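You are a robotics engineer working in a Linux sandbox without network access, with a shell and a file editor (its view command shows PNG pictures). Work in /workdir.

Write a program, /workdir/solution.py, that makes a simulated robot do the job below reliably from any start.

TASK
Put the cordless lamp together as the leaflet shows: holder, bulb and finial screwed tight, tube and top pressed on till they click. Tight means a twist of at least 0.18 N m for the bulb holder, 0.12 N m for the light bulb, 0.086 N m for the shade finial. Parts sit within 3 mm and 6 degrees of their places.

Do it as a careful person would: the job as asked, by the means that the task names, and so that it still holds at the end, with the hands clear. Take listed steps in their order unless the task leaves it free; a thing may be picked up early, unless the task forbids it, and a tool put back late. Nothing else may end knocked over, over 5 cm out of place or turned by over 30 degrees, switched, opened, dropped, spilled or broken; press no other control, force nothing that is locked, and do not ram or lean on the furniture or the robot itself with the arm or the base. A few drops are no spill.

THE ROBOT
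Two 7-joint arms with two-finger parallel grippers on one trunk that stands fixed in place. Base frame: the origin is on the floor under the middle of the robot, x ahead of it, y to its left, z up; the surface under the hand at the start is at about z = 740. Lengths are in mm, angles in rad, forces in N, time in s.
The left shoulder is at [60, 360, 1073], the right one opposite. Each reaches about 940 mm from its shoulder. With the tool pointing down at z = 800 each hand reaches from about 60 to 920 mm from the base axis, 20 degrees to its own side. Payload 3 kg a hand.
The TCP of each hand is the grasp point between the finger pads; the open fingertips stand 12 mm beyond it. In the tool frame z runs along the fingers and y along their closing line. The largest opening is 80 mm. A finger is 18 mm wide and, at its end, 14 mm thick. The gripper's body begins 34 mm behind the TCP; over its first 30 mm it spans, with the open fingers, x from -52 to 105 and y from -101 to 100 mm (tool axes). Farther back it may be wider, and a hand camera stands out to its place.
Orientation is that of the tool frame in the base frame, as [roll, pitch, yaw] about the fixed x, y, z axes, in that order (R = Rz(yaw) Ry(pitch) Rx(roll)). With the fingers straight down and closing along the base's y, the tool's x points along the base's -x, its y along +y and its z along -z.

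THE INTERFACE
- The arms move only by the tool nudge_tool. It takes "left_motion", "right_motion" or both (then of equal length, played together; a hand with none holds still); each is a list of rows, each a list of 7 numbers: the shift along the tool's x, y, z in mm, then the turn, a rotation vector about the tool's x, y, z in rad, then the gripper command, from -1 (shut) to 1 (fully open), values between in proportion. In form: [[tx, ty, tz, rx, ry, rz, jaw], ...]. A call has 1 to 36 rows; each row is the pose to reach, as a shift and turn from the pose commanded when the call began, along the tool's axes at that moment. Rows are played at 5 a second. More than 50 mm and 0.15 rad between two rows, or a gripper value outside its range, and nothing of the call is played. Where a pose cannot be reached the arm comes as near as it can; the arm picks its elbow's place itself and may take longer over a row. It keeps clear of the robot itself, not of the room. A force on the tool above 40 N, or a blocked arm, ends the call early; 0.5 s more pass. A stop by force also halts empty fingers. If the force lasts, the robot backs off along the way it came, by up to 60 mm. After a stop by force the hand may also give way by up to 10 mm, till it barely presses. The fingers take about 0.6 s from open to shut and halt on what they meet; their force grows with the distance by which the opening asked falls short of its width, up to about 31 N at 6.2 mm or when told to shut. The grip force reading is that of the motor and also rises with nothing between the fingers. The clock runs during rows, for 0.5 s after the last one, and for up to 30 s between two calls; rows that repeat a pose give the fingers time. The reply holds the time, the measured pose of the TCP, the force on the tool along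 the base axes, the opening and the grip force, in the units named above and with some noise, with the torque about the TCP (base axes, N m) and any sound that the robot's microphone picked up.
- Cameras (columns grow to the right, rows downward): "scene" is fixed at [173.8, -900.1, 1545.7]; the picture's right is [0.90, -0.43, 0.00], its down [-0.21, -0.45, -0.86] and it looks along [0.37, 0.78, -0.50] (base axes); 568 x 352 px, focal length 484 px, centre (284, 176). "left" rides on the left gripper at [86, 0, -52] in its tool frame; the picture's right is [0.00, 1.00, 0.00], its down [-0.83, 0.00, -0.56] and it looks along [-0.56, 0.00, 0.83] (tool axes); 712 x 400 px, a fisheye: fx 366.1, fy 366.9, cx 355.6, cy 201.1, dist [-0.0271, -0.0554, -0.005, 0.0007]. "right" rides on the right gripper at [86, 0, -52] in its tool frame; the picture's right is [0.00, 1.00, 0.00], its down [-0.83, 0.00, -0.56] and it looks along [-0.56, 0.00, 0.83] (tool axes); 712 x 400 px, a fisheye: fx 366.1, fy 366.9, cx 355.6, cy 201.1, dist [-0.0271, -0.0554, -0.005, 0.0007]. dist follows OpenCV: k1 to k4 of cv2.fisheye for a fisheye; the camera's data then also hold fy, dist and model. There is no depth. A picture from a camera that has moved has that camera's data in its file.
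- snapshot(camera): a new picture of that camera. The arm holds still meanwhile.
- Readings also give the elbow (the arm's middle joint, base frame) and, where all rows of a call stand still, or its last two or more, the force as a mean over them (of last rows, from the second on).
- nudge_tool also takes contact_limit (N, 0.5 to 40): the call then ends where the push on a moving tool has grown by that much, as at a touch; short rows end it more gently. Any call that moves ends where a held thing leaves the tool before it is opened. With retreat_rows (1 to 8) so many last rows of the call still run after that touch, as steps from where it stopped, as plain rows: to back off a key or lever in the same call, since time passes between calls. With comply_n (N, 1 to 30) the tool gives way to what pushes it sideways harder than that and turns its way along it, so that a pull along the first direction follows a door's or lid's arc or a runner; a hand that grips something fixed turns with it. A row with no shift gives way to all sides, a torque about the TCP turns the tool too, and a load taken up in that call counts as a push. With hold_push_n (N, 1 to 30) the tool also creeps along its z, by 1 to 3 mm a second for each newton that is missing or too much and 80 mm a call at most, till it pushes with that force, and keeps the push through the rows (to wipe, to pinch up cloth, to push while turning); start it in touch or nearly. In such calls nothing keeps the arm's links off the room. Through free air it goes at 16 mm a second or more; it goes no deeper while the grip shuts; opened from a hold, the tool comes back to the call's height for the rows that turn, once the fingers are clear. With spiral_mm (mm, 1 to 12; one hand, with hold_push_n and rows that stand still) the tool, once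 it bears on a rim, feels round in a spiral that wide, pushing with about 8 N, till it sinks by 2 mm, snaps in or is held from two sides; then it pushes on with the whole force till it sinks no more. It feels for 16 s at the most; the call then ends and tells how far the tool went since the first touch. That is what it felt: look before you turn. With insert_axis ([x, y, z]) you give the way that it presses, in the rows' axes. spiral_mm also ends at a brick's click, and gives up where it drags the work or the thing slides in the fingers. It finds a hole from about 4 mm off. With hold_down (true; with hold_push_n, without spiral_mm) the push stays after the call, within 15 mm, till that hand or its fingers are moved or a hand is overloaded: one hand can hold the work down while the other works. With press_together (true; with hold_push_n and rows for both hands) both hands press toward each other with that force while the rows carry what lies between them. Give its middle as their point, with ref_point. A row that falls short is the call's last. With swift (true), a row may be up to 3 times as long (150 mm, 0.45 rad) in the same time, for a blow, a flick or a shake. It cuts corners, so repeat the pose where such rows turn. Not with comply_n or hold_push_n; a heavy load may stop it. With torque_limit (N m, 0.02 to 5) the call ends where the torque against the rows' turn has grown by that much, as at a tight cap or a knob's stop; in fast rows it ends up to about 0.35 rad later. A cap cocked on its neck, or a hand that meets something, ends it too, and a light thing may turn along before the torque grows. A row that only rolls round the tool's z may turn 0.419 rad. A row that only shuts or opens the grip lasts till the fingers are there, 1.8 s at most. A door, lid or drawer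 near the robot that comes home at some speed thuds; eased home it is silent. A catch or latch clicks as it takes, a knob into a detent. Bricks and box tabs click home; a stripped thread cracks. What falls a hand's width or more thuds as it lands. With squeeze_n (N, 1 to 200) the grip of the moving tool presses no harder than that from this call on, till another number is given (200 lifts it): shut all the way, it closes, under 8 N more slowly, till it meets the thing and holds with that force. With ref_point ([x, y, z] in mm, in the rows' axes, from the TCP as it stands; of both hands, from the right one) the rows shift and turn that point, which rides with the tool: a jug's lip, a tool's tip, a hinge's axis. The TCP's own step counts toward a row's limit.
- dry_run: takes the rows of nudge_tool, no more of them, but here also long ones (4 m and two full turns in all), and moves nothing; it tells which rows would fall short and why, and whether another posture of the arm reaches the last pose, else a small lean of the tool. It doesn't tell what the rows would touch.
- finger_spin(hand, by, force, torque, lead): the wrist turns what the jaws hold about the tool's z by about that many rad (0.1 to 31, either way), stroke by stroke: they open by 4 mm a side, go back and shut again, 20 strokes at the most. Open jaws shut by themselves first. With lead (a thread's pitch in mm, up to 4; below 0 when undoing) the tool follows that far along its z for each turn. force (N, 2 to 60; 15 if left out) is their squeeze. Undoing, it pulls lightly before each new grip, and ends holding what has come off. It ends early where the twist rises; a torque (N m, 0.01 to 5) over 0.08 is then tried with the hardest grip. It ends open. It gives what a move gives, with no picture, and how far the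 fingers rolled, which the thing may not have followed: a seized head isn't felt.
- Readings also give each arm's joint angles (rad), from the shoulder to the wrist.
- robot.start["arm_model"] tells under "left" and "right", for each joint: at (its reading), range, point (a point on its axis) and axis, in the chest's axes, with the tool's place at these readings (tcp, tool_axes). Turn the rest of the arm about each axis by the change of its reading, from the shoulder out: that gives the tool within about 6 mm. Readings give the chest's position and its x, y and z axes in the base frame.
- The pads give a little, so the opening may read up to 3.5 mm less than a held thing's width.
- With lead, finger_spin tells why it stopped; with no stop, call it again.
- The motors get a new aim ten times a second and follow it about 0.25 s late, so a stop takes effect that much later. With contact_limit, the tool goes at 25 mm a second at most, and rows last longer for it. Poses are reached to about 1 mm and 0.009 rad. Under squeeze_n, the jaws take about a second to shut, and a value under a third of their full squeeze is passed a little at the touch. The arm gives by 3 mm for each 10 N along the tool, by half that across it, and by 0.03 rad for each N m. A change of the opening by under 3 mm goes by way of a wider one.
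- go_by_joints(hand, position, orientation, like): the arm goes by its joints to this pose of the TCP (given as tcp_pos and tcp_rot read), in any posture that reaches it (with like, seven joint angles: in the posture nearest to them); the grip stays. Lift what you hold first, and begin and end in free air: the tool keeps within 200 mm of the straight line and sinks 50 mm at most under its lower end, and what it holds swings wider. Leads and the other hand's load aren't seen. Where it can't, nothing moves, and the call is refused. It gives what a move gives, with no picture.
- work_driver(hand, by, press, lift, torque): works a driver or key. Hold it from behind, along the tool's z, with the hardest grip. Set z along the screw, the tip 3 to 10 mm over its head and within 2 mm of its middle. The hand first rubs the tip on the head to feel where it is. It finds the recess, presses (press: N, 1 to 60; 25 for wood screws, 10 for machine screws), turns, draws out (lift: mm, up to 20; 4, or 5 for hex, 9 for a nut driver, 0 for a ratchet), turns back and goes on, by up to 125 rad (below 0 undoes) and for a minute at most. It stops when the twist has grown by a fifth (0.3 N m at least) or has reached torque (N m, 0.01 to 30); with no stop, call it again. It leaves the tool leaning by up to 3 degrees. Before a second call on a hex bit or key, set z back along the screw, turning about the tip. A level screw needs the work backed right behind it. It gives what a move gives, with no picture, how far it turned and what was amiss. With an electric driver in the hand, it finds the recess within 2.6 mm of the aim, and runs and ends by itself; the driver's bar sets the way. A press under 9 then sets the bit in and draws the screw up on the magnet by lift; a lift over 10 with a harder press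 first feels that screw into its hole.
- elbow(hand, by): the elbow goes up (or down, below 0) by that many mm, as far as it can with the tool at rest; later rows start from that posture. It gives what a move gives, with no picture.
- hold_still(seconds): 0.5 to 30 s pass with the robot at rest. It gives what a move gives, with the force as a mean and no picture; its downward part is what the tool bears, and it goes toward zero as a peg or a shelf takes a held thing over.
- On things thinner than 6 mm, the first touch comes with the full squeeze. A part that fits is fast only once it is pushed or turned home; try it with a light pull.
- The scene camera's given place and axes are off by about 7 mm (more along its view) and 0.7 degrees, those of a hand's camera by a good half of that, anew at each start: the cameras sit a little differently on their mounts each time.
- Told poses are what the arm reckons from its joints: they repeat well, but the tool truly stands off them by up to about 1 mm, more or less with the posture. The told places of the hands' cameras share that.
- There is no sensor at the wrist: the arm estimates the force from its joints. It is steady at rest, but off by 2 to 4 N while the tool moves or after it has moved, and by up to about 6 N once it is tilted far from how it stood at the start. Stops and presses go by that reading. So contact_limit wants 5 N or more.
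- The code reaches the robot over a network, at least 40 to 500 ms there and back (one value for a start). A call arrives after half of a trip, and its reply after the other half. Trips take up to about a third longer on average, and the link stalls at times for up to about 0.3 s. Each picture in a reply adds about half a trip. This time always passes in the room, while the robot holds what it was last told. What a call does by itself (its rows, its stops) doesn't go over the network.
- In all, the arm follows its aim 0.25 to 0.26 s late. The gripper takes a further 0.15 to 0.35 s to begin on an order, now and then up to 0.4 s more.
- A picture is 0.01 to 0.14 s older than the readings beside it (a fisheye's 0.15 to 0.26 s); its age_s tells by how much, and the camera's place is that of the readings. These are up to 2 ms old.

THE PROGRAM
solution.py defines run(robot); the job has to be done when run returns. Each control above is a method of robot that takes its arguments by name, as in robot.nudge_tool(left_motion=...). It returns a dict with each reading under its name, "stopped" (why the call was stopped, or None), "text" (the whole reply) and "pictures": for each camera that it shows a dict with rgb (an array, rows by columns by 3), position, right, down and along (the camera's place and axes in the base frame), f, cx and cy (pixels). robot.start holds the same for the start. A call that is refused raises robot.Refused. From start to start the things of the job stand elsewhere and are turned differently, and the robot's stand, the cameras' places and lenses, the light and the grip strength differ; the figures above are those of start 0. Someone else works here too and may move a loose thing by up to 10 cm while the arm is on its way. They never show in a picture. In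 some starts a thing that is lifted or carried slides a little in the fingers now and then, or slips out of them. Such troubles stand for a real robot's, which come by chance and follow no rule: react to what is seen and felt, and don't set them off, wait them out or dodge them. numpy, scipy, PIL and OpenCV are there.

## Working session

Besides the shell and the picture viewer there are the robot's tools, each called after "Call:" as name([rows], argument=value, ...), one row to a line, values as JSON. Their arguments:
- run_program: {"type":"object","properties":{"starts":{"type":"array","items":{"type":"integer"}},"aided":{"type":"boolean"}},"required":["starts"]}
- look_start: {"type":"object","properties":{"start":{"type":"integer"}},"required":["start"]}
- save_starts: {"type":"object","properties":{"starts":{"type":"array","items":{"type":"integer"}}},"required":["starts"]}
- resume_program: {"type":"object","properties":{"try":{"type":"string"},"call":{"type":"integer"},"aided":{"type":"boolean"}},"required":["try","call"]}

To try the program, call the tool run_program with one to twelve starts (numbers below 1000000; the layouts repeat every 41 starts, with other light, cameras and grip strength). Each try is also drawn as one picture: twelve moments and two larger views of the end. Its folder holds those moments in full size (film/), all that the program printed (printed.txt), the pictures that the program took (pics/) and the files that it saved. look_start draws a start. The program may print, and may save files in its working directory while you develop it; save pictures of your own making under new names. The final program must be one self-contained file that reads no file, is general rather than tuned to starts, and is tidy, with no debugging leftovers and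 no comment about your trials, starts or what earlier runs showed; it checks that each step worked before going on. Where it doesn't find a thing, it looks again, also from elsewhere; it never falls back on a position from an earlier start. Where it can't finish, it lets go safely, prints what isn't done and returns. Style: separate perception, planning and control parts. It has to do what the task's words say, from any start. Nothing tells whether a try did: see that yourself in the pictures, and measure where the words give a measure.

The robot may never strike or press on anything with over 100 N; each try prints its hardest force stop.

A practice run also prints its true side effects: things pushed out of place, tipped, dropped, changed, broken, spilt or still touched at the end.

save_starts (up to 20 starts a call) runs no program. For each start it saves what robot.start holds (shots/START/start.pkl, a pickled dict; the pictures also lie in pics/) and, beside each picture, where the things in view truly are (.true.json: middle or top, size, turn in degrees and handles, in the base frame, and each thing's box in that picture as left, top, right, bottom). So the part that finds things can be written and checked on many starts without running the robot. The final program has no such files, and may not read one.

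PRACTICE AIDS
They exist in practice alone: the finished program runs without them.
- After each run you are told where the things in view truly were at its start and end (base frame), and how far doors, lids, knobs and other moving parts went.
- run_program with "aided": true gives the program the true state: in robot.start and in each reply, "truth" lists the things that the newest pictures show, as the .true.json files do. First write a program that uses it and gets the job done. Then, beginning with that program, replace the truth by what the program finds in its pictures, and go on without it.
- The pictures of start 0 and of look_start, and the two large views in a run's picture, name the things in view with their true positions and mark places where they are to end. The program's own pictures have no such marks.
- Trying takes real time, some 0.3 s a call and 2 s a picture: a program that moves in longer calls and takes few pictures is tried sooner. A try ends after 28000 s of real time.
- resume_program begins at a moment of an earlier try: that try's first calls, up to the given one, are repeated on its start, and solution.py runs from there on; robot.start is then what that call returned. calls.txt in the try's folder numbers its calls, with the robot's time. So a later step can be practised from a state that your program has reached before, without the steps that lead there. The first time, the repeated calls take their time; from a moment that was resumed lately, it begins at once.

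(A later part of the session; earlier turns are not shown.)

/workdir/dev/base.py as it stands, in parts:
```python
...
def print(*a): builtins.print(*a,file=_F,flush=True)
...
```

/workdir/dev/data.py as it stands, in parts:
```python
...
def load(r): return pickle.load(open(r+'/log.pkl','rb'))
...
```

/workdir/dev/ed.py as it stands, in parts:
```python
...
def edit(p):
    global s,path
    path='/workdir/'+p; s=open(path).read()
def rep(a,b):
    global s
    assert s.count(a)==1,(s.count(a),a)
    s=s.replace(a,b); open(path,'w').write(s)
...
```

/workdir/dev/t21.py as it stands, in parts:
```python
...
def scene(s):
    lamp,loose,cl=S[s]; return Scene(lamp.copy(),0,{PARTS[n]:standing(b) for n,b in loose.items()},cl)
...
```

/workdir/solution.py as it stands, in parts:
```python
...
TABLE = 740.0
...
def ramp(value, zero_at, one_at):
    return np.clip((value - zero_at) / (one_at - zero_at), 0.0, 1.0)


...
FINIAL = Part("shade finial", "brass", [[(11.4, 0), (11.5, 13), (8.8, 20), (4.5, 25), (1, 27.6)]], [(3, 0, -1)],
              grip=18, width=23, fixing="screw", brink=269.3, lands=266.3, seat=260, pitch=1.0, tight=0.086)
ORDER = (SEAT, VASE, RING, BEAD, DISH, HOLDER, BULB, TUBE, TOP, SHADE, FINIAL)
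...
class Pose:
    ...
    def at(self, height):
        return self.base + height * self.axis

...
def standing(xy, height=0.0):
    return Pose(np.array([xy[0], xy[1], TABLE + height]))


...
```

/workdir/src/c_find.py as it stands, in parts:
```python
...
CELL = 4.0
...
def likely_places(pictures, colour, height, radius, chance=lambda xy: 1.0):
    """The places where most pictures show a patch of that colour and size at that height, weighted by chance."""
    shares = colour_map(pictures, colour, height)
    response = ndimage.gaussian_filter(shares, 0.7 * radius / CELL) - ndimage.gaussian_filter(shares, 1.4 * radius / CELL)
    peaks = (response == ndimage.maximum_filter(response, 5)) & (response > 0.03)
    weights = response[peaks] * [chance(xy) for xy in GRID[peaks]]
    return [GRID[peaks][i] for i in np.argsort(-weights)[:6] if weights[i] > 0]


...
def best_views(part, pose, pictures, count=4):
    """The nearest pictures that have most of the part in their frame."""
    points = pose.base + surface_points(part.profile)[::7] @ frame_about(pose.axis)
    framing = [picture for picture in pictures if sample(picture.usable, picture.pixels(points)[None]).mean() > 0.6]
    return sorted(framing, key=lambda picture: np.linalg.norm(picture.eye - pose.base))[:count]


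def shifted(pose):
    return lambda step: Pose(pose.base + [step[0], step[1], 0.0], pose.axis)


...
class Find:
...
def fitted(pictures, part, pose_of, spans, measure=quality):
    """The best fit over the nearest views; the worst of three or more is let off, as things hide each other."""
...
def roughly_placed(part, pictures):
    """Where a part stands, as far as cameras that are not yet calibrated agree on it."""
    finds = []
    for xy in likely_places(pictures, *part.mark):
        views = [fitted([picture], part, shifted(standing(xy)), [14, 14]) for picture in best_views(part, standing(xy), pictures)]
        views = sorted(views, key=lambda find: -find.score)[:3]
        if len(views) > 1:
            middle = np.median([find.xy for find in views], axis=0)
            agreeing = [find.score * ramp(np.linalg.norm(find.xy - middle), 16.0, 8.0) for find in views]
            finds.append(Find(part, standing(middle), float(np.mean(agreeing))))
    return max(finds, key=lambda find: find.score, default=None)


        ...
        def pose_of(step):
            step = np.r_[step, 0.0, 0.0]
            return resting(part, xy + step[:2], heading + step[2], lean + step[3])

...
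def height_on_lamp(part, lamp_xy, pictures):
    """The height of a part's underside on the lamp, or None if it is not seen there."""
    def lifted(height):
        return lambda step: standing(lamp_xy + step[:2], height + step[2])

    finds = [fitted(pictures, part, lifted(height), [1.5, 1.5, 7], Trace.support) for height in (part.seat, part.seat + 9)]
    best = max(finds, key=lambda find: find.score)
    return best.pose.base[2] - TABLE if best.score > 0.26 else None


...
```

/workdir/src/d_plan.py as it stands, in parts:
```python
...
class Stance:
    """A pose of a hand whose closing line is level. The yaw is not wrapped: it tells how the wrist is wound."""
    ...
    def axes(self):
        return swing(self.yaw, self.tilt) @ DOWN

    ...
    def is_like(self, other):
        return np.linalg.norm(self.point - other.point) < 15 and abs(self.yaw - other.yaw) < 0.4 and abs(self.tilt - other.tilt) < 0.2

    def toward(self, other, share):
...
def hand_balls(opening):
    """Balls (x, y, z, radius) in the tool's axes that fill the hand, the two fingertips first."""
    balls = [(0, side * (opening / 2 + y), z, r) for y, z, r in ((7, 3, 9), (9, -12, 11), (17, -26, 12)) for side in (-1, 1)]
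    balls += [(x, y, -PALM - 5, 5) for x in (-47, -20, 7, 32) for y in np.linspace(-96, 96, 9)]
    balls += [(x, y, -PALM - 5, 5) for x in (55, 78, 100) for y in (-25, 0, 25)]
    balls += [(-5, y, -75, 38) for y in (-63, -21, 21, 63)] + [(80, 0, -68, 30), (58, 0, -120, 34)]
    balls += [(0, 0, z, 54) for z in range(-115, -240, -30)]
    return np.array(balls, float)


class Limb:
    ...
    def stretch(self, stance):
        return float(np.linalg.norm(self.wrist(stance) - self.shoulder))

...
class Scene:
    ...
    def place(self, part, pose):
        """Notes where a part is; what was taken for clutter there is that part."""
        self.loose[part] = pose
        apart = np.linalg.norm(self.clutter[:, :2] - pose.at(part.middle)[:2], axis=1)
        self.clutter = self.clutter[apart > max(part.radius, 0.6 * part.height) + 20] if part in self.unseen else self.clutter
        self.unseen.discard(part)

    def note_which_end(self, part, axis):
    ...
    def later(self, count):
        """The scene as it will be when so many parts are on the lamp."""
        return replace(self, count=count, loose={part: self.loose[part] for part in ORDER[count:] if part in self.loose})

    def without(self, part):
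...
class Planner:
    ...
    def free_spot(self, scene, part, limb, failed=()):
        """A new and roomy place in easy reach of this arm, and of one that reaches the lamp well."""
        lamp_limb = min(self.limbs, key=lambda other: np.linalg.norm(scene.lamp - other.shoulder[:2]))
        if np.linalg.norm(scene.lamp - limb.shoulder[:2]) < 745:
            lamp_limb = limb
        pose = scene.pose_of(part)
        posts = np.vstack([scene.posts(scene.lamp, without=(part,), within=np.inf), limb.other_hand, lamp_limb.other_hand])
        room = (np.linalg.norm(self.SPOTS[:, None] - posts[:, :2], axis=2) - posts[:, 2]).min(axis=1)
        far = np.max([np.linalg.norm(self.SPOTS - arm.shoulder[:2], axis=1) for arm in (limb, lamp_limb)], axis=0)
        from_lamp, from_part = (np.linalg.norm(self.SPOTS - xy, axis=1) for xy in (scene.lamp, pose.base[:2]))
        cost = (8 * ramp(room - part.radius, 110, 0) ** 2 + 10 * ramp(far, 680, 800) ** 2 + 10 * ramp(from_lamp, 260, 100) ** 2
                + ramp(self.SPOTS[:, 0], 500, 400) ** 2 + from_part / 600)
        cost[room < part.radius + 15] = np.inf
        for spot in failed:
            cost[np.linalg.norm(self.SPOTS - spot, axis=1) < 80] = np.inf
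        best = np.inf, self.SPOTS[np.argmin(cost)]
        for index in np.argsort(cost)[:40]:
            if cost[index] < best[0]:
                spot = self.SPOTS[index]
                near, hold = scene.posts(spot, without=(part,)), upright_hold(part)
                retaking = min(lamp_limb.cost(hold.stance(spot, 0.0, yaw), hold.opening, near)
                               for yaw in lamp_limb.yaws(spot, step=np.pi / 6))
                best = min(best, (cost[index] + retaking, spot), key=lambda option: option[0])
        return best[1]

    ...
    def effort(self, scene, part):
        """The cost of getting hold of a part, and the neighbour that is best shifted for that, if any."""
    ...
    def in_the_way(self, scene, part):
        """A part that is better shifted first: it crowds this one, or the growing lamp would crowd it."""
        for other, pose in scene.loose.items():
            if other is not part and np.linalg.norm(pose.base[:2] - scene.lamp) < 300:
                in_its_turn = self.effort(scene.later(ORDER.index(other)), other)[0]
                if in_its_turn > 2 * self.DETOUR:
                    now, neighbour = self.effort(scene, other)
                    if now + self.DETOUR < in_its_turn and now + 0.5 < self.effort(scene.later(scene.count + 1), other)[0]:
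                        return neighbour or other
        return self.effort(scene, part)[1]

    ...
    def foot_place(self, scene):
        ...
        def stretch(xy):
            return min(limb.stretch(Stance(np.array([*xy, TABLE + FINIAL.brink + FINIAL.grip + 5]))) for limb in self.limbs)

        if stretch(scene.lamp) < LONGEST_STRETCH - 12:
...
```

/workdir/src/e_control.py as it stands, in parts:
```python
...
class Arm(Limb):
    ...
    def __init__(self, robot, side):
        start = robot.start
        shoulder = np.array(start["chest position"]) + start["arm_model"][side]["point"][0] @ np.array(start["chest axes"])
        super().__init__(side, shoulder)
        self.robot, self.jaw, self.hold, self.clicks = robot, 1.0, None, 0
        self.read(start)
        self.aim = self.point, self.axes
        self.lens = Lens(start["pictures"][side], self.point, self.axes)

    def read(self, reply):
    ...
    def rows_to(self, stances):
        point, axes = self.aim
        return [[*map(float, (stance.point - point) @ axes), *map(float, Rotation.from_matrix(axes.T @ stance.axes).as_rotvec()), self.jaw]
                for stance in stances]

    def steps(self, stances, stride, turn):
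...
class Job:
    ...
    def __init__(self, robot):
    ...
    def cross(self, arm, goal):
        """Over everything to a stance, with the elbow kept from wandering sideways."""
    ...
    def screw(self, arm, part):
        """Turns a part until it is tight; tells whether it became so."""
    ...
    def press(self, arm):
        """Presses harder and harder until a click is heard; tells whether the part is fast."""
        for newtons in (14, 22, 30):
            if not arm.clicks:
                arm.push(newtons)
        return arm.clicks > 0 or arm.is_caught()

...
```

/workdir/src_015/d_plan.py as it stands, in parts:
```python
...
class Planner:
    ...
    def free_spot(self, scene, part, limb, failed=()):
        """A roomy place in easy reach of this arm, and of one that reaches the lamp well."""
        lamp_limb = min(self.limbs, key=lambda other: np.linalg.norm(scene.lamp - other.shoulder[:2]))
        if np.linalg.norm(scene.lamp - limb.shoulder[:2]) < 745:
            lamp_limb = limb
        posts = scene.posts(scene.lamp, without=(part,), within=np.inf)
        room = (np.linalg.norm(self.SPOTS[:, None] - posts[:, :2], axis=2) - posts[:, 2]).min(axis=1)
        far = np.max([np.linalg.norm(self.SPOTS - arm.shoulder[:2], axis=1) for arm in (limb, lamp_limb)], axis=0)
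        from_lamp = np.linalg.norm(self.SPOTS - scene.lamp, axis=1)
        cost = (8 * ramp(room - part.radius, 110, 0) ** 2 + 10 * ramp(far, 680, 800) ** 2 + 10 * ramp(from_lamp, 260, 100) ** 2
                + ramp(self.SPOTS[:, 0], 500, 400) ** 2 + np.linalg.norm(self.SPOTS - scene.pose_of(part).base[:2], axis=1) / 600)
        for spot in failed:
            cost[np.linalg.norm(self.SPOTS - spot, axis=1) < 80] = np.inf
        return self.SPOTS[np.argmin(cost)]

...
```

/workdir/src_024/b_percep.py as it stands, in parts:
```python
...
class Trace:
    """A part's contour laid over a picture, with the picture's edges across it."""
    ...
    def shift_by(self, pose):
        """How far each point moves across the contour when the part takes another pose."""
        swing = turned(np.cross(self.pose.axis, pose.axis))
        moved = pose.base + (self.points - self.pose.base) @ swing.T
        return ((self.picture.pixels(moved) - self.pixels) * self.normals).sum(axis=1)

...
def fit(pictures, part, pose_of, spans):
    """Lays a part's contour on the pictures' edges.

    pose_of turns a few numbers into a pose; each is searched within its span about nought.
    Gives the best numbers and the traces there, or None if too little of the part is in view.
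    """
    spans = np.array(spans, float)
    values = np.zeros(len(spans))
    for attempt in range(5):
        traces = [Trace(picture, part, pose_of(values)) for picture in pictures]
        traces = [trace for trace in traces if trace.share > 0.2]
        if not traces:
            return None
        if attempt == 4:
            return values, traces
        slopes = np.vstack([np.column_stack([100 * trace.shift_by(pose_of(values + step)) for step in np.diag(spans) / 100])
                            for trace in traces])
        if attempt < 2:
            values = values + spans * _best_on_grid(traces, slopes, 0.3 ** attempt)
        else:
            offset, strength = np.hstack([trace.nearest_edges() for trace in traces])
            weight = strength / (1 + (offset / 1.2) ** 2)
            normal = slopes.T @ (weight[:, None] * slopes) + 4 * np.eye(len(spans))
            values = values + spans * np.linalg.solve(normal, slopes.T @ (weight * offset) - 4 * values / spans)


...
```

```bash
cd /workdir; cat -n src/e_control.py | sed -n 311,620p
```

```text
   311	        for attempt in range(4):
   312	            pictures = self.look_round(arm, scene.lamp, 2 if arm in self.lamp_views else 3)
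   313	            place = find_lamp(scene.count, pictures, scene.lamp)
   314	            if place is not None:
   315	                break
   316	            self.forget_lamp()
   317	            place = find_lamp(scene.count, self.survey(SURVEYS[attempt % 2]) if attempt else pictures)
   318	            scene.lamp = scene.lamp if place is None else place
   319	        else:
   320	            raise Stuck("the lamp is not seen")
   321	        if np.linalg.norm(place - scene.lamp) > 2.5:
   322	            self.forget_lamp()
   323	        if scene.count == 0:
   324	            self.learn_from(FOOT, standing(place), pictures)
   325	            self.recalibrate()
   326	        scene.lamp, self.lamp_views[arm] = place, (scene.count, pictures)
   327	        return pictures
   328	
   329	    def forget_lamp(self):
   330	        self.landmarks.pop(FOOT, None)
   331	        self.lamp_views.clear()
   332	
   333	    def lamp_for(self, arm):
   334	        """The lamp's place by this arm's pictures, with all that has been learnt of its camera since."""
   335	        place = find_lamp(*self.lamp_views[arm], self.scene.lamp)
   336	        return self.scene.lamp if place is None else place
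   337	
   338	    # ---- taking a part and setting it down ----
   339	
   340	    def feasible(self, plans):
   341	        """The first of the plans that its arm can follow."""
   342	        for plan in plans[:30]:
   343	            arm, hold = plan.limb, plan.hold
   344	            if plan.spot is None:
   345	                goal = hold.stance(self.scene.lamp, hold.part.lands, plan.yaw)
   346	            else:
   347	                goal = hold.on_table(plan.spot, plan.yaw, plan.tilt)
   348	            self.make_way_for(arm)
   349	            if arm.can_follow(self.planner.way(self.scene, arm, arm.stance, plan.grasp)
   350	                              + self.planner.way(self.scene, arm, plan.grasp, goal, hold)):
   351	                return plan
   352	        return None
   353	
   354	    def sighted(self, arm, part, pose, span):
   355	        """The pose of a part in a new picture; searches for the part if it is no longer there."""
   356	        picture = arm.look()
   357	        find = fitted([picture], part, shifted(pose), [span, span], Trace.support)
   358	        if find.score < 0.23:
   359	            self.withdraw(arm)
   360	            self.search(part, pose.at(part.middle)[:2])
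   361	            raise Setback(f"the {part.name} was not where it had been")
   362	        if pose.lean == 0:
   363	            self.learn_from(part, find.pose, [picture])
   364	            self.recalibrate()
   365	            find = fitted([picture], part, shifted(find.pose), [3, 3])
   366	        return find.pose
   367	
   368	    def take(self, plan):
   369	        """Grips a part; gives the depth in the hand at which it is then seen."""
   370	        arm, part, scene = plan.limb, plan.hold.part, self.scene
   371	        pose = scene.pose_of(part)
   372	        hover = pose.at(part.middle)[2] + part.extent(part.middle, pose.lean) + 30
   373	        self.travel(arm, arm.drawn_in(plan.grasp.at_height(hover + 70)))
   374	        if part is not FOOT:
   375	            pose = self.sighted(arm, part, pose, 12)
   376	            arm.go(arm.drawn_in(grasp_of(part, pose, plan.grasp.yaw, plan.grasp.tilt)[0].at_height(hover)))
   377	            pose = scene.loose[part] = self.sighted(arm, part, pose, 5)
   378	        stance, hold = grasp_of(part, pose, plan.grasp.yaw, plan.grasp.tilt)
   379	        self.landmarks.pop(part, None)
   380	        arm.jaw = hold.opening / 40 - 1.0
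   381	        arm.settle(stance.at_height(hover - 10))
   382	        if arm.feel_to(stance, 6.0, limit=8.0):
   383	            arm.fingers(0)
   384	            if -5 < arm.width - part.width < (hold.opening - part.width - 3 if pose.lies else 5):
   385	                hold.base = (pose.base - arm.point) @ arm.axes * [1, 0, 1]
   386	                arm.hold = hold
   387	                depth = depth_in_hand(arm.look(), part, hold.base, hold.axis)
   388	                self.recalibrate()
   389	                return depth
   390	            arm.fingers(hold.opening)
   391	        self.withdraw(arm)
   392	        if part is not FOOT:
   393	            self.search(part, pose.at(part.middle)[:2])
   394	        raise Setback(f"the {part.name} could not be gripped")
   395	
   396	    def set_down(self, arm, spot, yaw, tilt):
   397	        """Lowers the held part onto the table and lets go."""
   398	        hold, down = arm.hold, arm.hold.on_table(spot, yaw, tilt)
   399	        self.travel(arm, down.raised(20 + SLIDE))
   400	        if arm.feel_to(down.raised(10), 5.0, limit=8.0):
   401	            arm.feel_to(down.raised(-2.5), 1.0, limit=5.0)
   402	        if arm.point[2] > down.point[2] + SLIDE:
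   403	            raise Setback(f"the {hold.part.name} did not get down to the table")
   404	        arm.fingers(hold.opening)
   405	        if hold.part is FOOT:
   406	            self.scene.lamp = spot
   407	            self.forget_lamp()
   408	        else:
   409	            self.scene.place(hold.part, standing(spot))
   410	        self.withdraw(arm)
   411	        if abs(tilt - hold.slant) > 0.1 or abs(tilt) > 0.8:
   412	            self.search(hold.part, spot)
   413	            self.scene.note_which_end(hold.part, down.axes @ hold.axis)
   414	
   415	    def put_aside(self, arm):
   416	        """Sets the held part down again, to take it anew."""
   417	        hold, tried = arm.hold, []
   418	        for _ in range(4):
   419	            spot = self.planner.free_spot(self.scene, hold.part, arm, tried)
   420	            tried.append(spot)
   421	            for _, yaw, tilt in self.planner.setting_down(self.scene, arm, hold, spot)[:4]:
   422	                if arm.can_follow(self.planner.way(self.scene, arm, arm.stance, hold.on_table(spot, yaw, tilt), hold)):
   423	                    try:
   424	                        return self.set_down(arm, spot, yaw, tilt)
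   425	                    except Setback:
   426	                        if not arm.hold:
   427	                            raise
   428	                        break
   429	        raise Stuck(f"the {hold.part.name} cannot be set down")
   430	
   431	    def carry_out(self, plan):
   432	        """Takes a part, and sets it down or mounts it."""
   433	        arm, part = plan.limb, plan.hold.part
   434	        if plan.spot is None and self.lamp_views.get(arm, [None])[0] != self.scene.count:
   435	            self.inspect_lamp(arm)
   436	        self.scene.misses.append(plan.grasp)
   437	        depth = self.take(plan)
   438	        self.scene.misses.pop()
   439	        with self.following_if_it_falls(arm, part):
   440	            try:
   441	                if plan.spot is None:
   442	                    self.mount(arm, plan.yaw, depth)
   443	                else:
   444	                    self.set_down(arm, plan.spot, plan.yaw, plan.tilt)
   445	            except Setback:
   446	                if arm.hold:
   447	                    self.put_aside(arm)
   448	                raise
   449	
   450	    @contextlib.contextmanager
   451	    def following_if_it_falls(self, arm, part):
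   452	        """Searches for the part if it slips out meanwhile."""
   453	        try:
   454	            yield
   455	        except Slipped:
   456	            place, scene = arm.point[:2], self.scene
   457	            self.withdraw(arm)
   458	            over_lamp = part is ORDER[scene.count] and np.linalg.norm(place - scene.lamp) < 120
   459	            if over_lamp and self.height_of(arm, part) is not None:
   460	                del scene.loose[part]
   461	            elif part is not FOOT:
   462	                self.search(part, place)
   463	            raise
   464	
   465	    def bring_foot_in_reach(self):
   466	        place = self.planner.foot_place(self.scene)
   467	        if place is None:
   468	            return True
   469	        blocking = [part for part, pose in self.scene.loose.items()
   470	                    if np.linalg.norm(pose.base[:2] - place) < FOOT.radius + part.radius + 12]
   471	        if blocking:
   472	            plan = self.feasible(self.planner.shifting_plans(self.scene, blocking[0]))
   473	        else:
   474	            self.inspect_lamp(self.nearest_arm(self.scene.lamp))
   475	            plan = self.feasible(self.planner.shifting_plans(self.scene, FOOT, place))
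   476	        if plan:
   477	            self.carry_out(plan)
   478	        return not (plan and blocking)
   479	
   480	    # ---- mounting ----
   481	
   482	    def install(self, part):
   483	        """One step toward having a part on the lamp; tells whether it sits there and is fast."""
   484	        scene = self.scene
   485	        if part in scene.loose:
   486	            other = self.planner.in_the_way(scene, part)
   487	            plan = other and self.feasible(self.planner.shifting_plans(scene, other))
   488	            plan = plan or self.feasible(self.planner.plans(scene, part))
   489	            if not plan:
   490	                self.search(part, scene.loose[part].at(part.middle)[:2])
   491	                raise Setback(f"no arm can take the {part.name}")
   492	            self.carry_out(plan)
   493	            if plan.spot is not None:
   494	                return False
   495	            arm = plan.limb
   496	        else:
   497	            arm = min(self.arms, key=lambda arm: self.planner.mounting(scene, arm, upright_hold(part))[0])
   498	        height = self.height_of(arm, part)
   499	        if height is None:
   500	            self.search(part)
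   501	            if part not in scene.loose:
   502	                raise Stuck(f"the {part.name} is nowhere to be seen")
   503	            return False
   504	        if height < part.seat + 3 and (part in self.fast or part.fixing == "loose"):
   505	            return True
   506	        self.seat_again(arm, part, height)
   507	        raise Setback(f"the {part.name} does not sit fast in its place")
   508	
   509	    def height_of(self, arm, part):
   510	        """Looks at the lamp; gives the height of a part on it, or None if it is not there."""
   511	        self.scene.count = ORDER.index(part) + 1
   512	        pictures = self.inspect_lamp(arm)
   513	        height = height_on_lamp(part, self.scene.lamp, pictures)
   514	        if height is None:
   515	            self.scene.count -= 1
   516	            self.fast.discard(part)
   517	        return height
   518	
   519	    def mount(self, arm, yaw, depth):
   520	        """Brings the held part over the lamp and puts it on."""
   521	        hold, part, xy = arm.hold, arm.hold.part, self.lamp_for(arm)
   522	        self.travel(arm, arm.drawn_in(hold.stance(xy, lamp_with(self.scene.count).height + SLIDE, yaw)))
   523	        picture = arm.look()
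   524	        if part.radius < FOOT.radius and not lamp_is_at(self.scene.count, picture, xy):
   525	            self.forget_lamp()
   526	            raise Setback("the lamp is not where it was")
   527	        if part.fixing != "loose":
   528	            slid = depth_in_hand(picture, part, hold.base, hold.axis) - depth
   529	            hold.base[2] += slid
   530	            if abs(slid) > 2:
   531	                raise Setback(f"the {part.name} has slid in the fingers")
   532	        arm.clicks = 0
   533	        self.insert(arm, xy, yaw)
   534	        del self.scene.loose[part]
   535	        self.scene.count += 1
   536	        self.fasten(arm, part)
   537	
   538	    def insert(self, arm, xy, yaw):
   539	        """Lowers the held part until it is in its hole or over its pin."""
   540	        hold, part = arm.hold, arm.hold.part
   541	        entered = part.brink - min(8.0, 0.6 * (part.brink - part.lands))
   542	        home = hold.stance(xy, part.lands - (0 if part.lands > part.seat and part.fixing == "loose" else 3), yaw)
   543	        poised = hold.stance(xy, part.brink + 7, yaw)
   544	        if arm.feel_to(poised, 5.0, limit=8.0):
   545	            arm.settle(poised)
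   546	            arm.feel_to(home, 1.5)
   547	        if entered < arm.underside < part.brink + 10:
   548	            arm.push(8, spiral_mm=4, insert_axis=list(map(float, -UP @ arm.axes)))
   549	            if part.lands + 3 < arm.underside < entered:
   550	                arm.feel_to(replace(home, point=np.r_[arm.point[:2], home.point[2]]), 1.5)
   551	        if arm.underside > entered and (part.fixing == "loose" or not arm.is_caught()):
   552	            self.forget_lamp()
   553	            raise Setback(f"the {part.name} did not go on")
   554	
   555	    def fasten(self, arm, part):
   556	        """Screws or presses home the part between the fingers, and lets go."""
   557	        arm.hold = None
   558	        if self.screw(arm, part) if part.fixing == "screw" else part.fixing == "click" and self.press(arm):
   559	            self.fast.add(part)
   560	        arm.fingers(min(80.0, part.width + 24))
   561	        self.withdraw(arm)
   562	
   563	    def screw(self, arm, part):
   564	        """Turns a part until it is tight; tells whether it became so."""
   565	        left = 2 * np.pi * ((part.lands - part.seat) / part.pitch + 3)
   566	        while left > 0:
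   567	            rolled, tight = arm.spin(min(left, 4 * np.pi), 1.25 * part.tight, part.pitch)
   568	            if tight:
   569	                arm.spin(1.0, 1.6 * part.tight, part.pitch)
   570	                return True
   571	            left -= max(rolled, 2.0)
   572	        return False
   573	
   574	    def press(self, arm):
   575	        """Presses harder and harder until a click is heard; tells whether the part is fast."""
   576	        for newtons in (14, 22, 30):
   577	            if not arm.clicks:
   578	                arm.push(newtons)
   579	        return arm.clicks > 0 or arm.is_caught()
   580	
   581	    def seat_again(self, arm, part, height):
   582	        """Grips a part that is on the lamp but not home, and fastens it anew."""
   583	        hold = upright_hold(part)
   584	        stance = hold.stance(self.scene.lamp, max(height, part.lands if part.fixing == "loose" else 0.0),
   585	                             self.planner.mounting(self.scene, arm, hold)[1])
   586	        above = arm.drawn_in(stance.at_height(self.scene.skyline() + 20))
   587	        self.travel(arm, above)
   588	        arm.jaw, arm.clicks = hold.opening / 40 - 1.0, 0
   589	        arm.settle(above)
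   590	        if not arm.feel_to(stance, 4.0):
   591	            return self.withdraw(arm)
   592	        arm.fingers(0)
   593	        if part in self.fast and part.fixing == "screw":
   594	            arm.spin(-2 * np.pi, 2 * part.tight, -part.pitch)
   595	        elif part.fixing == "loose":
   596	            arm.feel_to(stance.raised(part.lands - max(height, part.lands)), 1.5)
   597	        self.fast.discard(part)
   598	        return self.fasten(arm, part)
   599	
   600	    def let_go(self):
   601	        """Sets down whatever is still held, and takes both hands away."""
   602	        for arm in self.arms:
   603	            with contextlib.suppress(Setback, Stuck):
   604	                if arm.hold:
   605	                    self.put_aside(arm)
   606	                arm.fingers(80)
   607	                self.park(arm)
   608	
   609	
   610	def run(robot):
   611	    job = Job(robot)
   612	    try:
   613	        job.assemble()
   614	        print("The lamp is together.")
   615	    except (Stuck, robot.Refused) as trouble:
   616	        print(f"Not done: {', '.join(part.name for part in ORDER if part not in job.done)} ({trouble}).")
   617	    job.let_go()
```

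```bash
cd /workdir; awk 'length>120 {print FILENAME": "FNR": "length}' src/*.py; cat dev/build.py; cat dev/ed.py; python3 -m pyflakes --version 2>&1 | head -1; ls shots; ls shots/0 shots/0/pics; head -c 1500 shots/0/pics/*scene*.true.json
```

```text
src/b_percep.py: 250: 124
src/c_find.py: 29: 122
src/c_find.py: 78: 130
src/c_find.py: 159: 123
src/d_plan.py: 42: 134
src/d_plan.py: 61: 125
src/d_plan.py: 269: 126
src/d_plan.py: 285: 121
src/d_plan.py: 362: 123
src/d_plan.py: 366: 127
src/d_plan.py: 421: 123
src/d_plan.py: 434: 124
src/e_control.py: 28: 123
src/e_control.py: 59: 139
import sys,glob
src=''.join(open(f).read() for f in sorted(glob.glob('/workdir/src/[a-z]_*.py')))
for extra in sys.argv[1:]: src+=open('/workdir/dev/%s.py'%extra).read()
compile(src,'solution.py','exec'); open('/workdir/solution.py','w').write(src); print(len(src.split('\n')),'lines')
s=path=None
def edit(p):
    global s,path
    path='/workdir/'+p; s=open(path).read()
def rep(a,b):
    global s
    assert s.count(a)==1,(s.count(a),a)
    s=s.replace(a,b); open(path,'w').write(s)
def between(a,b,new):
    """replaces from the start of a up to (not including) b"""
    global s
    assert s.count(a)==1,(s.count(a),a)
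    i=s.index(a); j=len(s) if b is None else s.index(b,i+len(a))
    s=s[:i]+new+s[j:]; open(path,'w').write(s)
python3.13: No module named pyflakes
0
1
10
11
12
13
14
15
16
17
18
19
2
3
4
5
6
7
8
9
shots/0:
pics
start.pkl

shots/0/pics:
000_left.json
000_left.png
000_left.true.json
000_right.json
000_right.png
000_right.true.json
000_scene.json
000_scene.png
000_scene.true.json
{"time_s": 0.0, "things": [{"name": "seat disc", "centre": [826.0, 554.0, 747.0], "size": [54.0, 51.0, 13.0], "yaw": 2.0, "tilt": 0, "foot_top_z": [740.0, 753.0]}, {"name": "pear vase", "centre": [881.0, 281.0, 769.0], "size": [57.0, 54.0, 58.0], "yaw": -6.0, "tilt": 0, "foot_top_z": [740.0, 798.0], "box": [325, 159, 343, 179]}, {"name": "spacer ring", "centre": [567.0, 293.0, 745.0], "size": [34.0, 32.0, 11.0], "yaw": -135.0, "tilt": 0, "foot_top_z": [740.0, 751.0], "box": [238, 191, 249, 199]}, {"name": "round bead", "centre": [572.0, 374.0, 757.0], "size": [42.0, 40.0, 34.0], "yaw": -81.0, "tilt": 0, "foot_top_z": [740.0, 774.0], "box": [230, 173, 243, 186]}, {"name": "gallery dish", "centre": [785.0, 387.0, 747.0], "size": [59.0, 59.0, 14.0], "yaw": -75.0, "tilt": 0, "foot_top_z": [740.0, 754.0], "box": [285, 160, 300, 172]}, {"name": "lamp shade", "centre": [874.0, -197.0, 794.0], "size": [170.0, 170.0, 108.0], "yaw": 177.0, "tilt": 0, "foot_top_z": [740.0, 848.0], "box": [392, 215, 462, 286]}, {"name": "bulb holder", "centre": [642.0, 273.0, 756.0], "size": [28.0, 28.0, 32.0], "yaw": 41.0, "tilt": 0, "foot_top_z": [740.0, 772.0], "box": [264, 183, 273, 196]}, {"name": "light bulb", "centre": [624.0, 101.0, 770.0], "size": [35.0, 35.0, 61.0], "yaw": 5.0, "tilt": 0, "foot_top_z": [740.0, 801.0], "box": [280, 206, 293, 226]}, {"name": "opal tube", "centre": [787.0, 290.0, 785.0], "size": [50.0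, 50.0, 90.0], "yaw": 117.0, "tilt": 0, "foot_top_z": [740.0, 830.0], "box": [300
```

```bash
cd /workdir; cat dev/hooks.py; cat dev/brief.py; du -sh runs; df -h /workdir | tail -1
```

```text
# ---------------- development instrumentation (not part of the solution) ----------------
import pickle as _pickle, time as _time, traceback as _tb, builtins as _b
np.set_printoptions(precision=1,suppress=True,linewidth=200)
_F=open('out.txt','w'); _LOG=[]; _STATE={}; _TRUTH={}; _DEPTH=[0]; _N=[0]
def _p(*a): _b.print('%6.1f #%d'%(_STATE.get('clock',0),_N[0]),' '*_DEPTH[0]*2,*a,file=_F,flush=True)
def _s(x):
    if isinstance(x,Part): return x.name
    if isinstance(x,Limb): return x.side
    if isinstance(x,Stance): return '<%s y%.0f t%.0f>'%(x.point,np.degrees(x.yaw),np.degrees(x.tilt))
    if isinstance(x,Pose): return '<%s lean %.0f head %.0f>'%(x.base,np.degrees(x.lean),np.degrees(x.heading))
    if isinstance(x,Find): return '%s %s %.2f'%(x.part.name,_s(x.pose),x.score)
    if isinstance(x,Plan): return 'plan(%s %s c%.1f %s -> %s y%.0f t%.0f)'%(x.hold.part.name,x.limb.side,x.cost,_s(x.grasp),x.spot,np.degrees(x.yaw),np.degrees(x.tilt))
    if isinstance(x,(list,tuple)): return '[%d]'%len(x) if len(x)>3 or any(isinstance(i,(Picture,Plan)) for i in x) else '('+','.join(map(_s,x))+')'
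    if isinstance(x,float): return '%.2f'%x
    if isinstance(x,(Picture,Job,Scene,dict)) or callable(x): return ''
    return str(x)
def _t(part):
    t=_TRUTH.get(part.name); return t and 'TRUTH %s z%s tilt%s'%(t['centre'][:2],t['foot_top_z'],t['tilt'])
def _wrap(owner,name,enter=True):
    f=owner[name] if isinstance(owner,dict) else getattr(owner,name)
    def g(*a,**k):
        args=' '.join(filter(None,map(_s,a)))
        if enter: _p('>',name,args); _DEPTH[0]+=1
        try: r=f(*a,**k)
        except Exception as e:
            _p('!',name,type(e).__name__,e); raise
        finally: _DEPTH[0]-=enter
        parts=[x for x in a if isinstance(x,Part)] or ([FOOT] if 'lamp' in name else [])
        if r is not None or not enter: _p('=',name,'' if enter else args,'->',_s(r),(_t(parts[0]) or '') if parts else '')
        return r
    if isinstance(owner,dict): owner[name]=g
    else: setattr(owner,name,g)
for _n in ('install','carry_out','search','inspect_lamp','sighted','take','set_down','put_aside','mount','fasten','height_of','seat_again','insert','let_go','survey','bring_foot_in_reach'): _wrap(Job,_n)
for _n in ('find_anyhow','find_lamp','height_on_lamp','depth_in_hand'): _wrap(globals(),_n,False)
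_JOB=[]; _init=Job.__init__
def _i(self,robot): _JOB.append(self); _init(self,robot)
Job.__init__=_i
class _Spy:
    def __init__(s,robot):
        s._r=robot; s.start=robot.start; s.Refused=robot.Refused; s._note(robot.start)
        for c,p in robot.start['pictures'].items(): _LOG.append(dict(p,tag='start',side=c,state=dict(_STATE),truth=robot.start.get('truth'),call=0))
    def _note(s,r):
        _STATE.update({k:v for k,v in r.items() if k not in('pictures','truth','arm_model')})
        for t in r.get('truth') or []: _TRUTH[t['name']]=t
    def __getattr__(s,name):
        def call(**k):
            _N[0]+=1
            try: r=getattr(s._r,name)(**k)
            except s.Refused as e: _p('REFUSED',name,e); raise
            s._note(r)
            extra=[l[:150] for l in r['text'].split('\n') if not l.startswith(('clock','left_','right_','chest','stops so far','left joints','right joints','stopped in row','taken'))]
            if name=='snapshot':
                fr=[f.name for f in _tb.extract_stack() if f.name in('survey','sighted','take','mount','search','inspect_lamp')]
                _LOG.append(dict(r['pictures'][k['camera']],tag=' '.join(fr),side=k['camera'],state=dict(_STATE),truth=r.get('truth'),call=_N[0],mount=_JOB[0].arms[SIDES.index(k['camera'])].lens.mount.copy(),count=_JOB[0].scene.count))
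            elif name=='dry_run': _p('.dry',r['text'][:400].replace('\n',' | '))
            else:
                h=k.get('hand') or ('left' if 'left_motion' in k else 'right'); o={a:b for a,b in k.items() if 'motion' not in a and a not in('hand','insert_axis','position','orientation','like')}
                _p('.',h[0],name if name!='nudge_tool' else len(k[h+'_motion']),o or '',np.array(r[h+'_tcp_pos']),'F',r[h+'_force'],'w',r[h+'_gripper_width'],r[h+'_grasp_force'],'j%.2f,%.2f,%.2f'%tuple(r[h+'_joint angles'][:3]),'e%d'%r[h+'_elbow'][1],'STOP:'+r['stopped'][:70] if r['stopped'] else '',extra or '')
            return r
        return call
_run=run
def run(robot):
    try: _run(_Spy(robot))
    except Exception: _p(_tb.format_exc()); raise
    finally: _pickle.dump(_LOG,open('log.pkl','wb'))
"""one line per step of the runs matching a prefix"""
import sys,glob,re
for d in sorted(glob.glob('/workdir/runs/%s*'%sys.argv[1]),key=lambda d:(d[:17],int(d.split('start')[1]))):
    print('==',d.split('/')[-1])
    try: lines=open(d+'/out.txt').read().split('\n')
    except OSError: continue
    cur=''; emax=jmax=sw=0
    for l in lines:
        m=re.match(r' *([\d.]+) #(\d+) +(.*)',l)
        if not m:
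            if l: print('   ',l[:200])
            continue
        t,n,x=m.groups()
        if x.startswith('> carry_out'):
            g=re.match(r'> carry_out plan\((\w+) (\w+) (\w)\w+ c([\d.]+) <.*y(-?\d+) t(-?\d+)> -> (None|\[.*\])',x)
            cur+=' %s(%s c%s%s%s)'%(g[2],g[3],g[4],' t'+g[6] if g[6] not in('0','-0') else '','' if g[7]=='None' else ' shift')
        elif x.startswith('! install') or x.startswith('! bring') or 'REFUSED' in x or 'Traceback' in x: print('  ',cur); cur=''; print('   !! #%s %s'%(n,x[:150]))
        elif 'spiral_mm' in x: cur+=' [spiral#%s]'%n
        elif x.startswith('> search'): cur+=' [search#%s]'%n
        elif x.startswith('> seat_again'): cur+=' [again#%s]'%n
        elif 'passed its limit' in x: cur+=' [FORCE#%s]'%n
        elif 'out of reach' in x: cur+=' [reach#%s]'%n
        elif 'leant' in x: cur+=' [LEANT#%s]'%n
        elif 'pop' in x: cur+=' [POP#%s]'%n
        g=re.search(r'^\. l .* j(\S+),(\S+),(\S+) e(-?\d+)',x)
        if g: emax=max(emax,int(g[4])); jmax=max(jmax,abs(float(g[3])))
        sw+='go_by_joints' in x
    print('  ',cur,'| end',t,'s','elbow y',emax,'j3',jmax,'swings',sw)
11G	runs
/dev/vda        252G   12G   70G  15% /
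```

```bash
cd /workdir; cp -r src src_026; cd dev; cat > e17.py <<'EOF'
from ed import *
edit('src/b_percep.py')
rep("""        slopes = np.vstack([np.column_stack([100 * trace.shift_by(pose_of(values + step)) for step in np.diag(spans) / 100])
                            for trace in traces])
""","""        nudged = [pose_of(values + step) for step in np.diag(spans) / 100]
        slopes = np.vstack([np.column_stack([100 * trace.shift_by(pose) for pose in nudged]) for trace in traces])
""")
edit('src/c_find.py')
rep("""    response = ndimage.gaussian_filter(shares, 0.7 * radius / CELL) - ndimage.gaussian_filter(shares, 1.4 * radius / CELL)
""","""    patch, surround = (ndimage.gaussian_filter(shares, size * radius / CELL) for size in (0.7, 1.4))
    response = patch - surround
""")
rep("""        views = [fitted([picture], part, shifted(standing(xy)), [14, 14]) for picture in best_views(part, standing(xy), pictures)]
""","""        pose = standing(xy)
        views = [fitted([picture], part, shifted(pose), [14, 14]) for picture in best_views(part, pose, pictures)]
""")
rep("""    finds = [fitted(pictures, part, lifted(height), [1.5, 1.5, 7], Trace.support) for height in (part.seat, part.seat + 9)]
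""","""    finds = [fitted(pictures, part, lifted(part.seat + over), [1.5, 1.5, 7], Trace.support) for over in (0, 9)]
""")
edit('src/d_plan.py')
rep("""        return np.linalg.norm(self.point - other.point) < 15 and abs(self.yaw - other.yaw) < 0.4 and abs(self.tilt - other.tilt) < 0.2
""","""        return (np.linalg.norm(self.point - other.point) < 15
                and abs(self.yaw - other.yaw) < 0.4 and abs(self.tilt - other.tilt) < 0.2)
""")
rep("""    balls = [(0, side * (opening / 2 + y), z, r) for y, z, r in ((7, 3, 9), (9, -12, 11), (17, -26, 12)) for side in (-1, 1)]
""","""    finger = (7, 3, 9), (9, -12, 11), (17, -26, 12)
    balls = [(0, side * (opening / 2 + y), z, r) for y, z, r in finger for side in (-1, 1)]
""")
rep("""        apart = np.linalg.norm(self.clutter[:, :2] - pose.at(part.middle)[:2], axis=1)
        self.clutter = self.clutter[apart > max(part.radius, 0.6 * part.height) + 20] if part in self.unseen else self.clutter
        self.unseen.discard(part)
""","""        if part in self.unseen:
            apart = np.linalg.norm(self.clutter[:, :2] - pose.at(part.middle)[:2], axis=1)
            self.clutter = self.clutter[apart > max(part.radius, 0.6 * part.height) + 20]
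            self.unseen.remove(part)
""")
rep("""        return replace(self, count=count, loose={part: self.loose[part] for part in ORDER[count:] if part in self.loose})
""","""        loose = {part: self.loose[part] for part in ORDER[count:] if part in self.loose}
        return replace(self, count=count, loose=loose)
""")
rep("""        posts = np.vstack([scene.posts(scene.lamp, without=(part,), within=np.inf), limb.other_hand, lamp_limb.other_hand])
""","""        posts = scene.posts(scene.lamp, without=(part,), within=np.inf)
        posts = np.vstack([posts, limb.other_hand, lamp_limb.other_hand])
""")
rep("""        cost = (8 * ramp(room - part.radius, 110, 0) ** 2 + 10 * ramp(far, 680, 800) ** 2 + 10 * ramp(from_lamp, 260, 100) ** 2
                + ramp(self.SPOTS[:, 0], 500, 400) ** 2 + from_part / 600)
""","""        cost = (8 * ramp(room - part.radius, 110, 0) ** 2 + 10 * ramp(far, 680, 800) ** 2
                + 10 * ramp(from_lamp, 260, 100) ** 2 + ramp(self.SPOTS[:, 0], 500, 400) ** 2 + from_part / 600)
""")
rep("""                    if now + self.DETOUR < in_its_turn and now + 0.5 < self.effort(scene.later(scene.count + 1), other)[0]:
""","""                    if (now + self.DETOUR < in_its_turn
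                            and now + 0.5 < self.effort(scene.later(scene.count + 1), other)[0]):
""")
rep("""            return min(limb.stretch(Stance(np.array([*xy, TABLE + FINIAL.brink + FINIAL.grip + 5]))) for limb in self.limbs)
""","""            highest = Stance(np.array([*xy, TABLE + FINIAL.brink + FINIAL.grip + 5]))
            return min(limb.stretch(highest) for limb in self.limbs)
""")
edit('src/e_control.py')
rep("""        shoulder = np.array(start["chest position"]) + start["arm_model"][side]["point"][0] @ np.array(start["chest axes"])
        super().__init__(side, shoulder)
""","""        shoulder = np.array(start["arm_model"][side]["point"][0])
        super().__init__(side, start["chest position"] + shoulder @ np.array(start["chest axes"]))
""")
rep("""        return [[*map(float, (stance.point - point) @ axes), *map(float, Rotation.from_matrix(axes.T @ stance.axes).as_rotvec()), self.jaw]
                for stance in stances]
""","""        rows = [np.r_[(stance.point - point) @ axes, Rotation.from_matrix(axes.T @ stance.axes).as_rotvec(), self.jaw]
                for stance in stances]
        return np.array(rows).tolist()
""")
rep("""        if self.screw(arm, part) if part.fixing == "screw" else part.fixing == "click" and self.press(arm):
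            self.fast.add(part)
""","""        if (part.fixing == "screw" and self.screw(arm, part)) or (part.fixing == "click" and self.press(arm)):
            self.fast.add(part)
""")
EOF
python3 e17.py; cd ..; awk 'length>120 {print FILENAME": "FNR": "length}' src/*.py; python3 dev/build.py
cat > dev/unused.py <<'EOF'
import ast,re,collections
src=open('/workdir/solution.py').read()
t=ast.parse(src)
uses=collections.Counter()
for n in ast.walk(t):
    if isinstance(n,ast.Name) and isinstance(n.ctx,ast.Load): uses[n.id]+=1
    if isinstance(n,ast.Attribute) and isinstance(n.ctx,ast.Load): uses[n.attr]+=1
for n in ast.walk(t):
    if isinstance(n,(ast.FunctionDef,ast.ClassDef)) and not uses[n.name] and not n.name.startswith('__'): print('unused def',n.name,n.lineno)
    if isinstance(n,ast.Attribute) and isinstance(n.ctx,ast.Store) and not uses[n.attr]: print('unused attr',n.attr,n.lineno)
    if isinstance(n,ast.Name) and isinstance(n.ctx,ast.Store) and not uses[n.id] and n.id!='_': print('unused name',n.id,n.lineno)
    if isinstance(n,(ast.Import,ast.ImportFrom)):
        for a in n.names:
            if not uses[(a.asname or a.name)]: print('unused import',a.name)
    if isinstance(n,ast.FunctionDef):
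        loads={x.id for x in ast.walk(n) if isinstance(x,ast.Name) and isinstance(x.ctx,ast.Load)}
        for x in ast.walk(n):
            if isinstance(x,ast.Name) and isinstance(x.ctx,ast.Store) and x.id not in loads and x.id!='_': print('unused local',n.name,x.id,x.lineno)
        for a in n.args.args:
            if a.arg not in loads and a.arg!='self': print('unused arg',n.name,a.arg)
EOF
python3 dev/unused.py
```

```text
1798 lines
```

```bash
cd /workdir; python3 - <<'EOF'
import json,glob
for s in range(20):
    names=set()
    for f in glob.glob('shots/%d/pics/*.true.json'%s):
        j=json.load(open(f))
        for t in j['things']: names.add((t['name'],tuple(t['size'])))
        keys=list(j.keys())
    print(s,keys,[n for n in sorted(names) if 'leaf' in n[0] or n[0] not in ('seat disc','pear vase','spacer ring','round bead','gallery dish','lamp shade','bulb holder','light bulb','opal tube','studded top','shade finial','lamp foot')])
EOF
ls view | tail -30; ls runs/026_start54 runs/026_start54/pics | head -40
```

```text
0 ['time_s', 'things'] []
1 ['time_s', 'things'] []
2 ['time_s', 'things'] [('espresso cup', (77.0, 54.0, 56.0)), ('espresso spoon', (106.0, 19.0, 6.0)), ('sugar pot', (50.0, 50.0, 44.0))]
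3 ['time_s', 'things'] [('espresso cup', (77.0, 54.0, 56.0))]
4 ['time_s', 'things'] [('espresso cup', (77.0, 54.0, 56.0))]
5 ['time_s', 'things'] []
6 ['time_s', 'things'] [('espresso cup', (77.0, 54.0, 56.0)), ('leaflet', (420.0, 193.0, 265.0)), ('sugar pot lid', (51.0, 51.0, 27.0))]
7 ['time_s', 'things'] [('espresso cup', (77.0, 54.0, 56.0)), ('leaflet', (420.0, 193.0, 265.0))]
8 ['time_s', 'things'] [('espresso cup', (77.0, 54.0, 56.0))]
9 ['time_s', 'things'] []
10 ['time_s', 'things'] [('espresso cup', (77.0, 54.0, 56.0)), ('leaflet', (420.0, 193.0, 265.0))]
11 ['time_s', 'things'] []
12 ['time_s', 'things'] [('espresso cup', (77.0, 54.0, 56.0)), ('leaflet', (420.0, 193.0, 265.0))]
13 ['time_s', 'things'] [('leaflet', (420.0, 193.0, 265.0))]
14 ['time_s', 'things'] [('espresso cup', (77.0, 54.0, 56.0))]
15 ['time_s', 'things'] [('espresso cup', (77.0, 54.0, 56.0)), ('espresso spoon', (106.0, 19.0, 6.0)), ('leaflet', (420.0, 193.0, 265.0)), ('sugar pot lid', (51.0, 51.0, 27.0))]
16 ['time_s', 'things'] [('espresso cup', (77.0, 54.0, 56.0)), ('espresso spoon', (106.0, 19.0, 6.0)), ('leaflet', (420.0, 193.0, 265.0)), ('sugar pot lid', (51.0, 51.0, 27.0))]
17 ['time_s', 'things'] [('espresso cup', (77.0, 54.0, 56.0))]
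18 ['time_s', 'things'] [('espresso cup', (77.0, 54.0, 56.0)), ('leaflet', (420.0, 193.0, 265.0)), ('sugar pot lid', (51.0, 51.0, 27.0))]
19 ['time_s', 'things'] [('espresso cup', (77.0, 54.0, 56.0))]
a.png
b.png
c.png
t40.png
runs/026_start54:
calls.txt
film
film.png
log.pkl
out.txt
pics
printed.txt
solution.py

runs/026_start54/pics:
000_left.json
000_left.png
000_right.json
000_right.png
000_scene.json
000_scene.png
008_left.json
008_left.png
011_left.json
011_left.png
014_left.json
014_left.png
016_left.json
016_left.png
021_left.json
021_left.png
030_right.json
030_right.png
033_right.json
033_right.png
036_right.json
036_right.png
038_right.json
038_right.png
041_right.json
041_right.png
049_left.json
049_left.png
051_left.json
```

```bash
cd /workdir; cat > dev/leaf.py <<'EOF'
import pickle,glob,sys,numpy as np,cv2
tiles=[]
for d in sorted(glob.glob('/workdir/runs/02[346]_*')):
    try: log=pickle.load(open(d+'/log.pkl','rb'))
    except Exception as e: continue
    leaf=None
    for p in log:
        for t in p.get('truth') or []:
            if t['name']=='leaflet': leaf=t
    if not leaf: print(d,'no leaflet'); continue
    c=np.array(leaf['centre']); best=None
    for p in log:
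        if p['side']=='scene': continue
        pos=np.array(p['position']); ax=np.array([p['right'],p['down'],p['along']])
        v=ax@(c-pos); ang=np.arctan2(np.hypot(v[0],v[1]),v[2]); dist=np.linalg.norm(v)
        if abs(np.arctan2(v[1],v[2]))<0.35 and ang<0.6 and (best is None or dist<best[0]): best=dist,p
    if best is None: print(d,'not seen'); continue
    p=best[1]; pos=np.array(p['position']); ax=np.array([p['right'],p['down'],p['along']])
    z=(c-pos)/np.linalg.norm(c-pos); x=np.cross(z,[0,0,1]); x/=np.linalg.norm(x); y=np.cross(z,x)
    u,v=np.meshgrid(np.linspace(-250,250,500),np.linspace(-175,175,350))
    P=(c+u[...,None]*x+v[...,None]*y-pos)@ax.T
    r=np.hypot(P[...,0],P[...,1]); a=np.arctan2(r,P[...,2]); s=a*np.polyval([*p['dist'][::-1],1],a*a)/r
    im=cv2.remap(p['rgb'],(p['f']*s*P[...,0]+p['cx']).astype('f'),(p['fy']*s*P[...,1]+p['cy']).astype('f'),cv2.INTER_CUBIC)
    cv2.putText(im,d.split('/')[-1]+' %d'%best[0],(5,15),0,0.5,(255,0,0),1)
    tiles.append((best[0],im)); print(d,int(best[0]))
tiles=[t[1] for t in sorted(tiles,key=lambda t:t[0])][:12]
while len(tiles)%3: tiles.append(tiles[0]*0)
cv2.imwrite('/workdir/view/leaf.png',np.vstack([np.hstack(tiles[i:i+3]) for i in range(0,len(tiles),3)])[...,::-1])
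EOF
python3 dev/leaf.py | tr '\n' ' '
```

```text
/workdir/runs/023_start12 415 /workdir/runs/023_start13 405 /workdir/runs/023_start14 411 /workdir/runs/023_start15 402 /workdir/runs/023_start16 314 /workdir/runs/023_start17 392 /workdir/runs/023_start18 403 /workdir/runs/023_start19 435 /workdir/runs/024_start41 468 /workdir/runs/024_start42 583 /workdir/runs/024_start43 411 /workdir/runs/024_start44 396 /workdir/runs/024_start45 406 /workdir/runs/024_start46 415 /workdir/runs/024_start47 405 /workdir/runs/024_start48 409 /workdir/runs/024_start49 391 /workdir/runs/024_start50 415 /workdir/runs/024_start51 405 /workdir/runs/024_start52 445 /workdir/runs/026_start42 468 /workdir/runs/026_start45 405 /workdir/runs/026_start53 416 /workdir/runs/026_start54 405 /workdir/runs/026_start55 410 /workdir/runs/026_start56 402 /workdir/runs/026_start57 458 /workdir/runs/026_start58 390 /workdir/runs/026_start59 406 /workdir/runs/026_start60 435 
```

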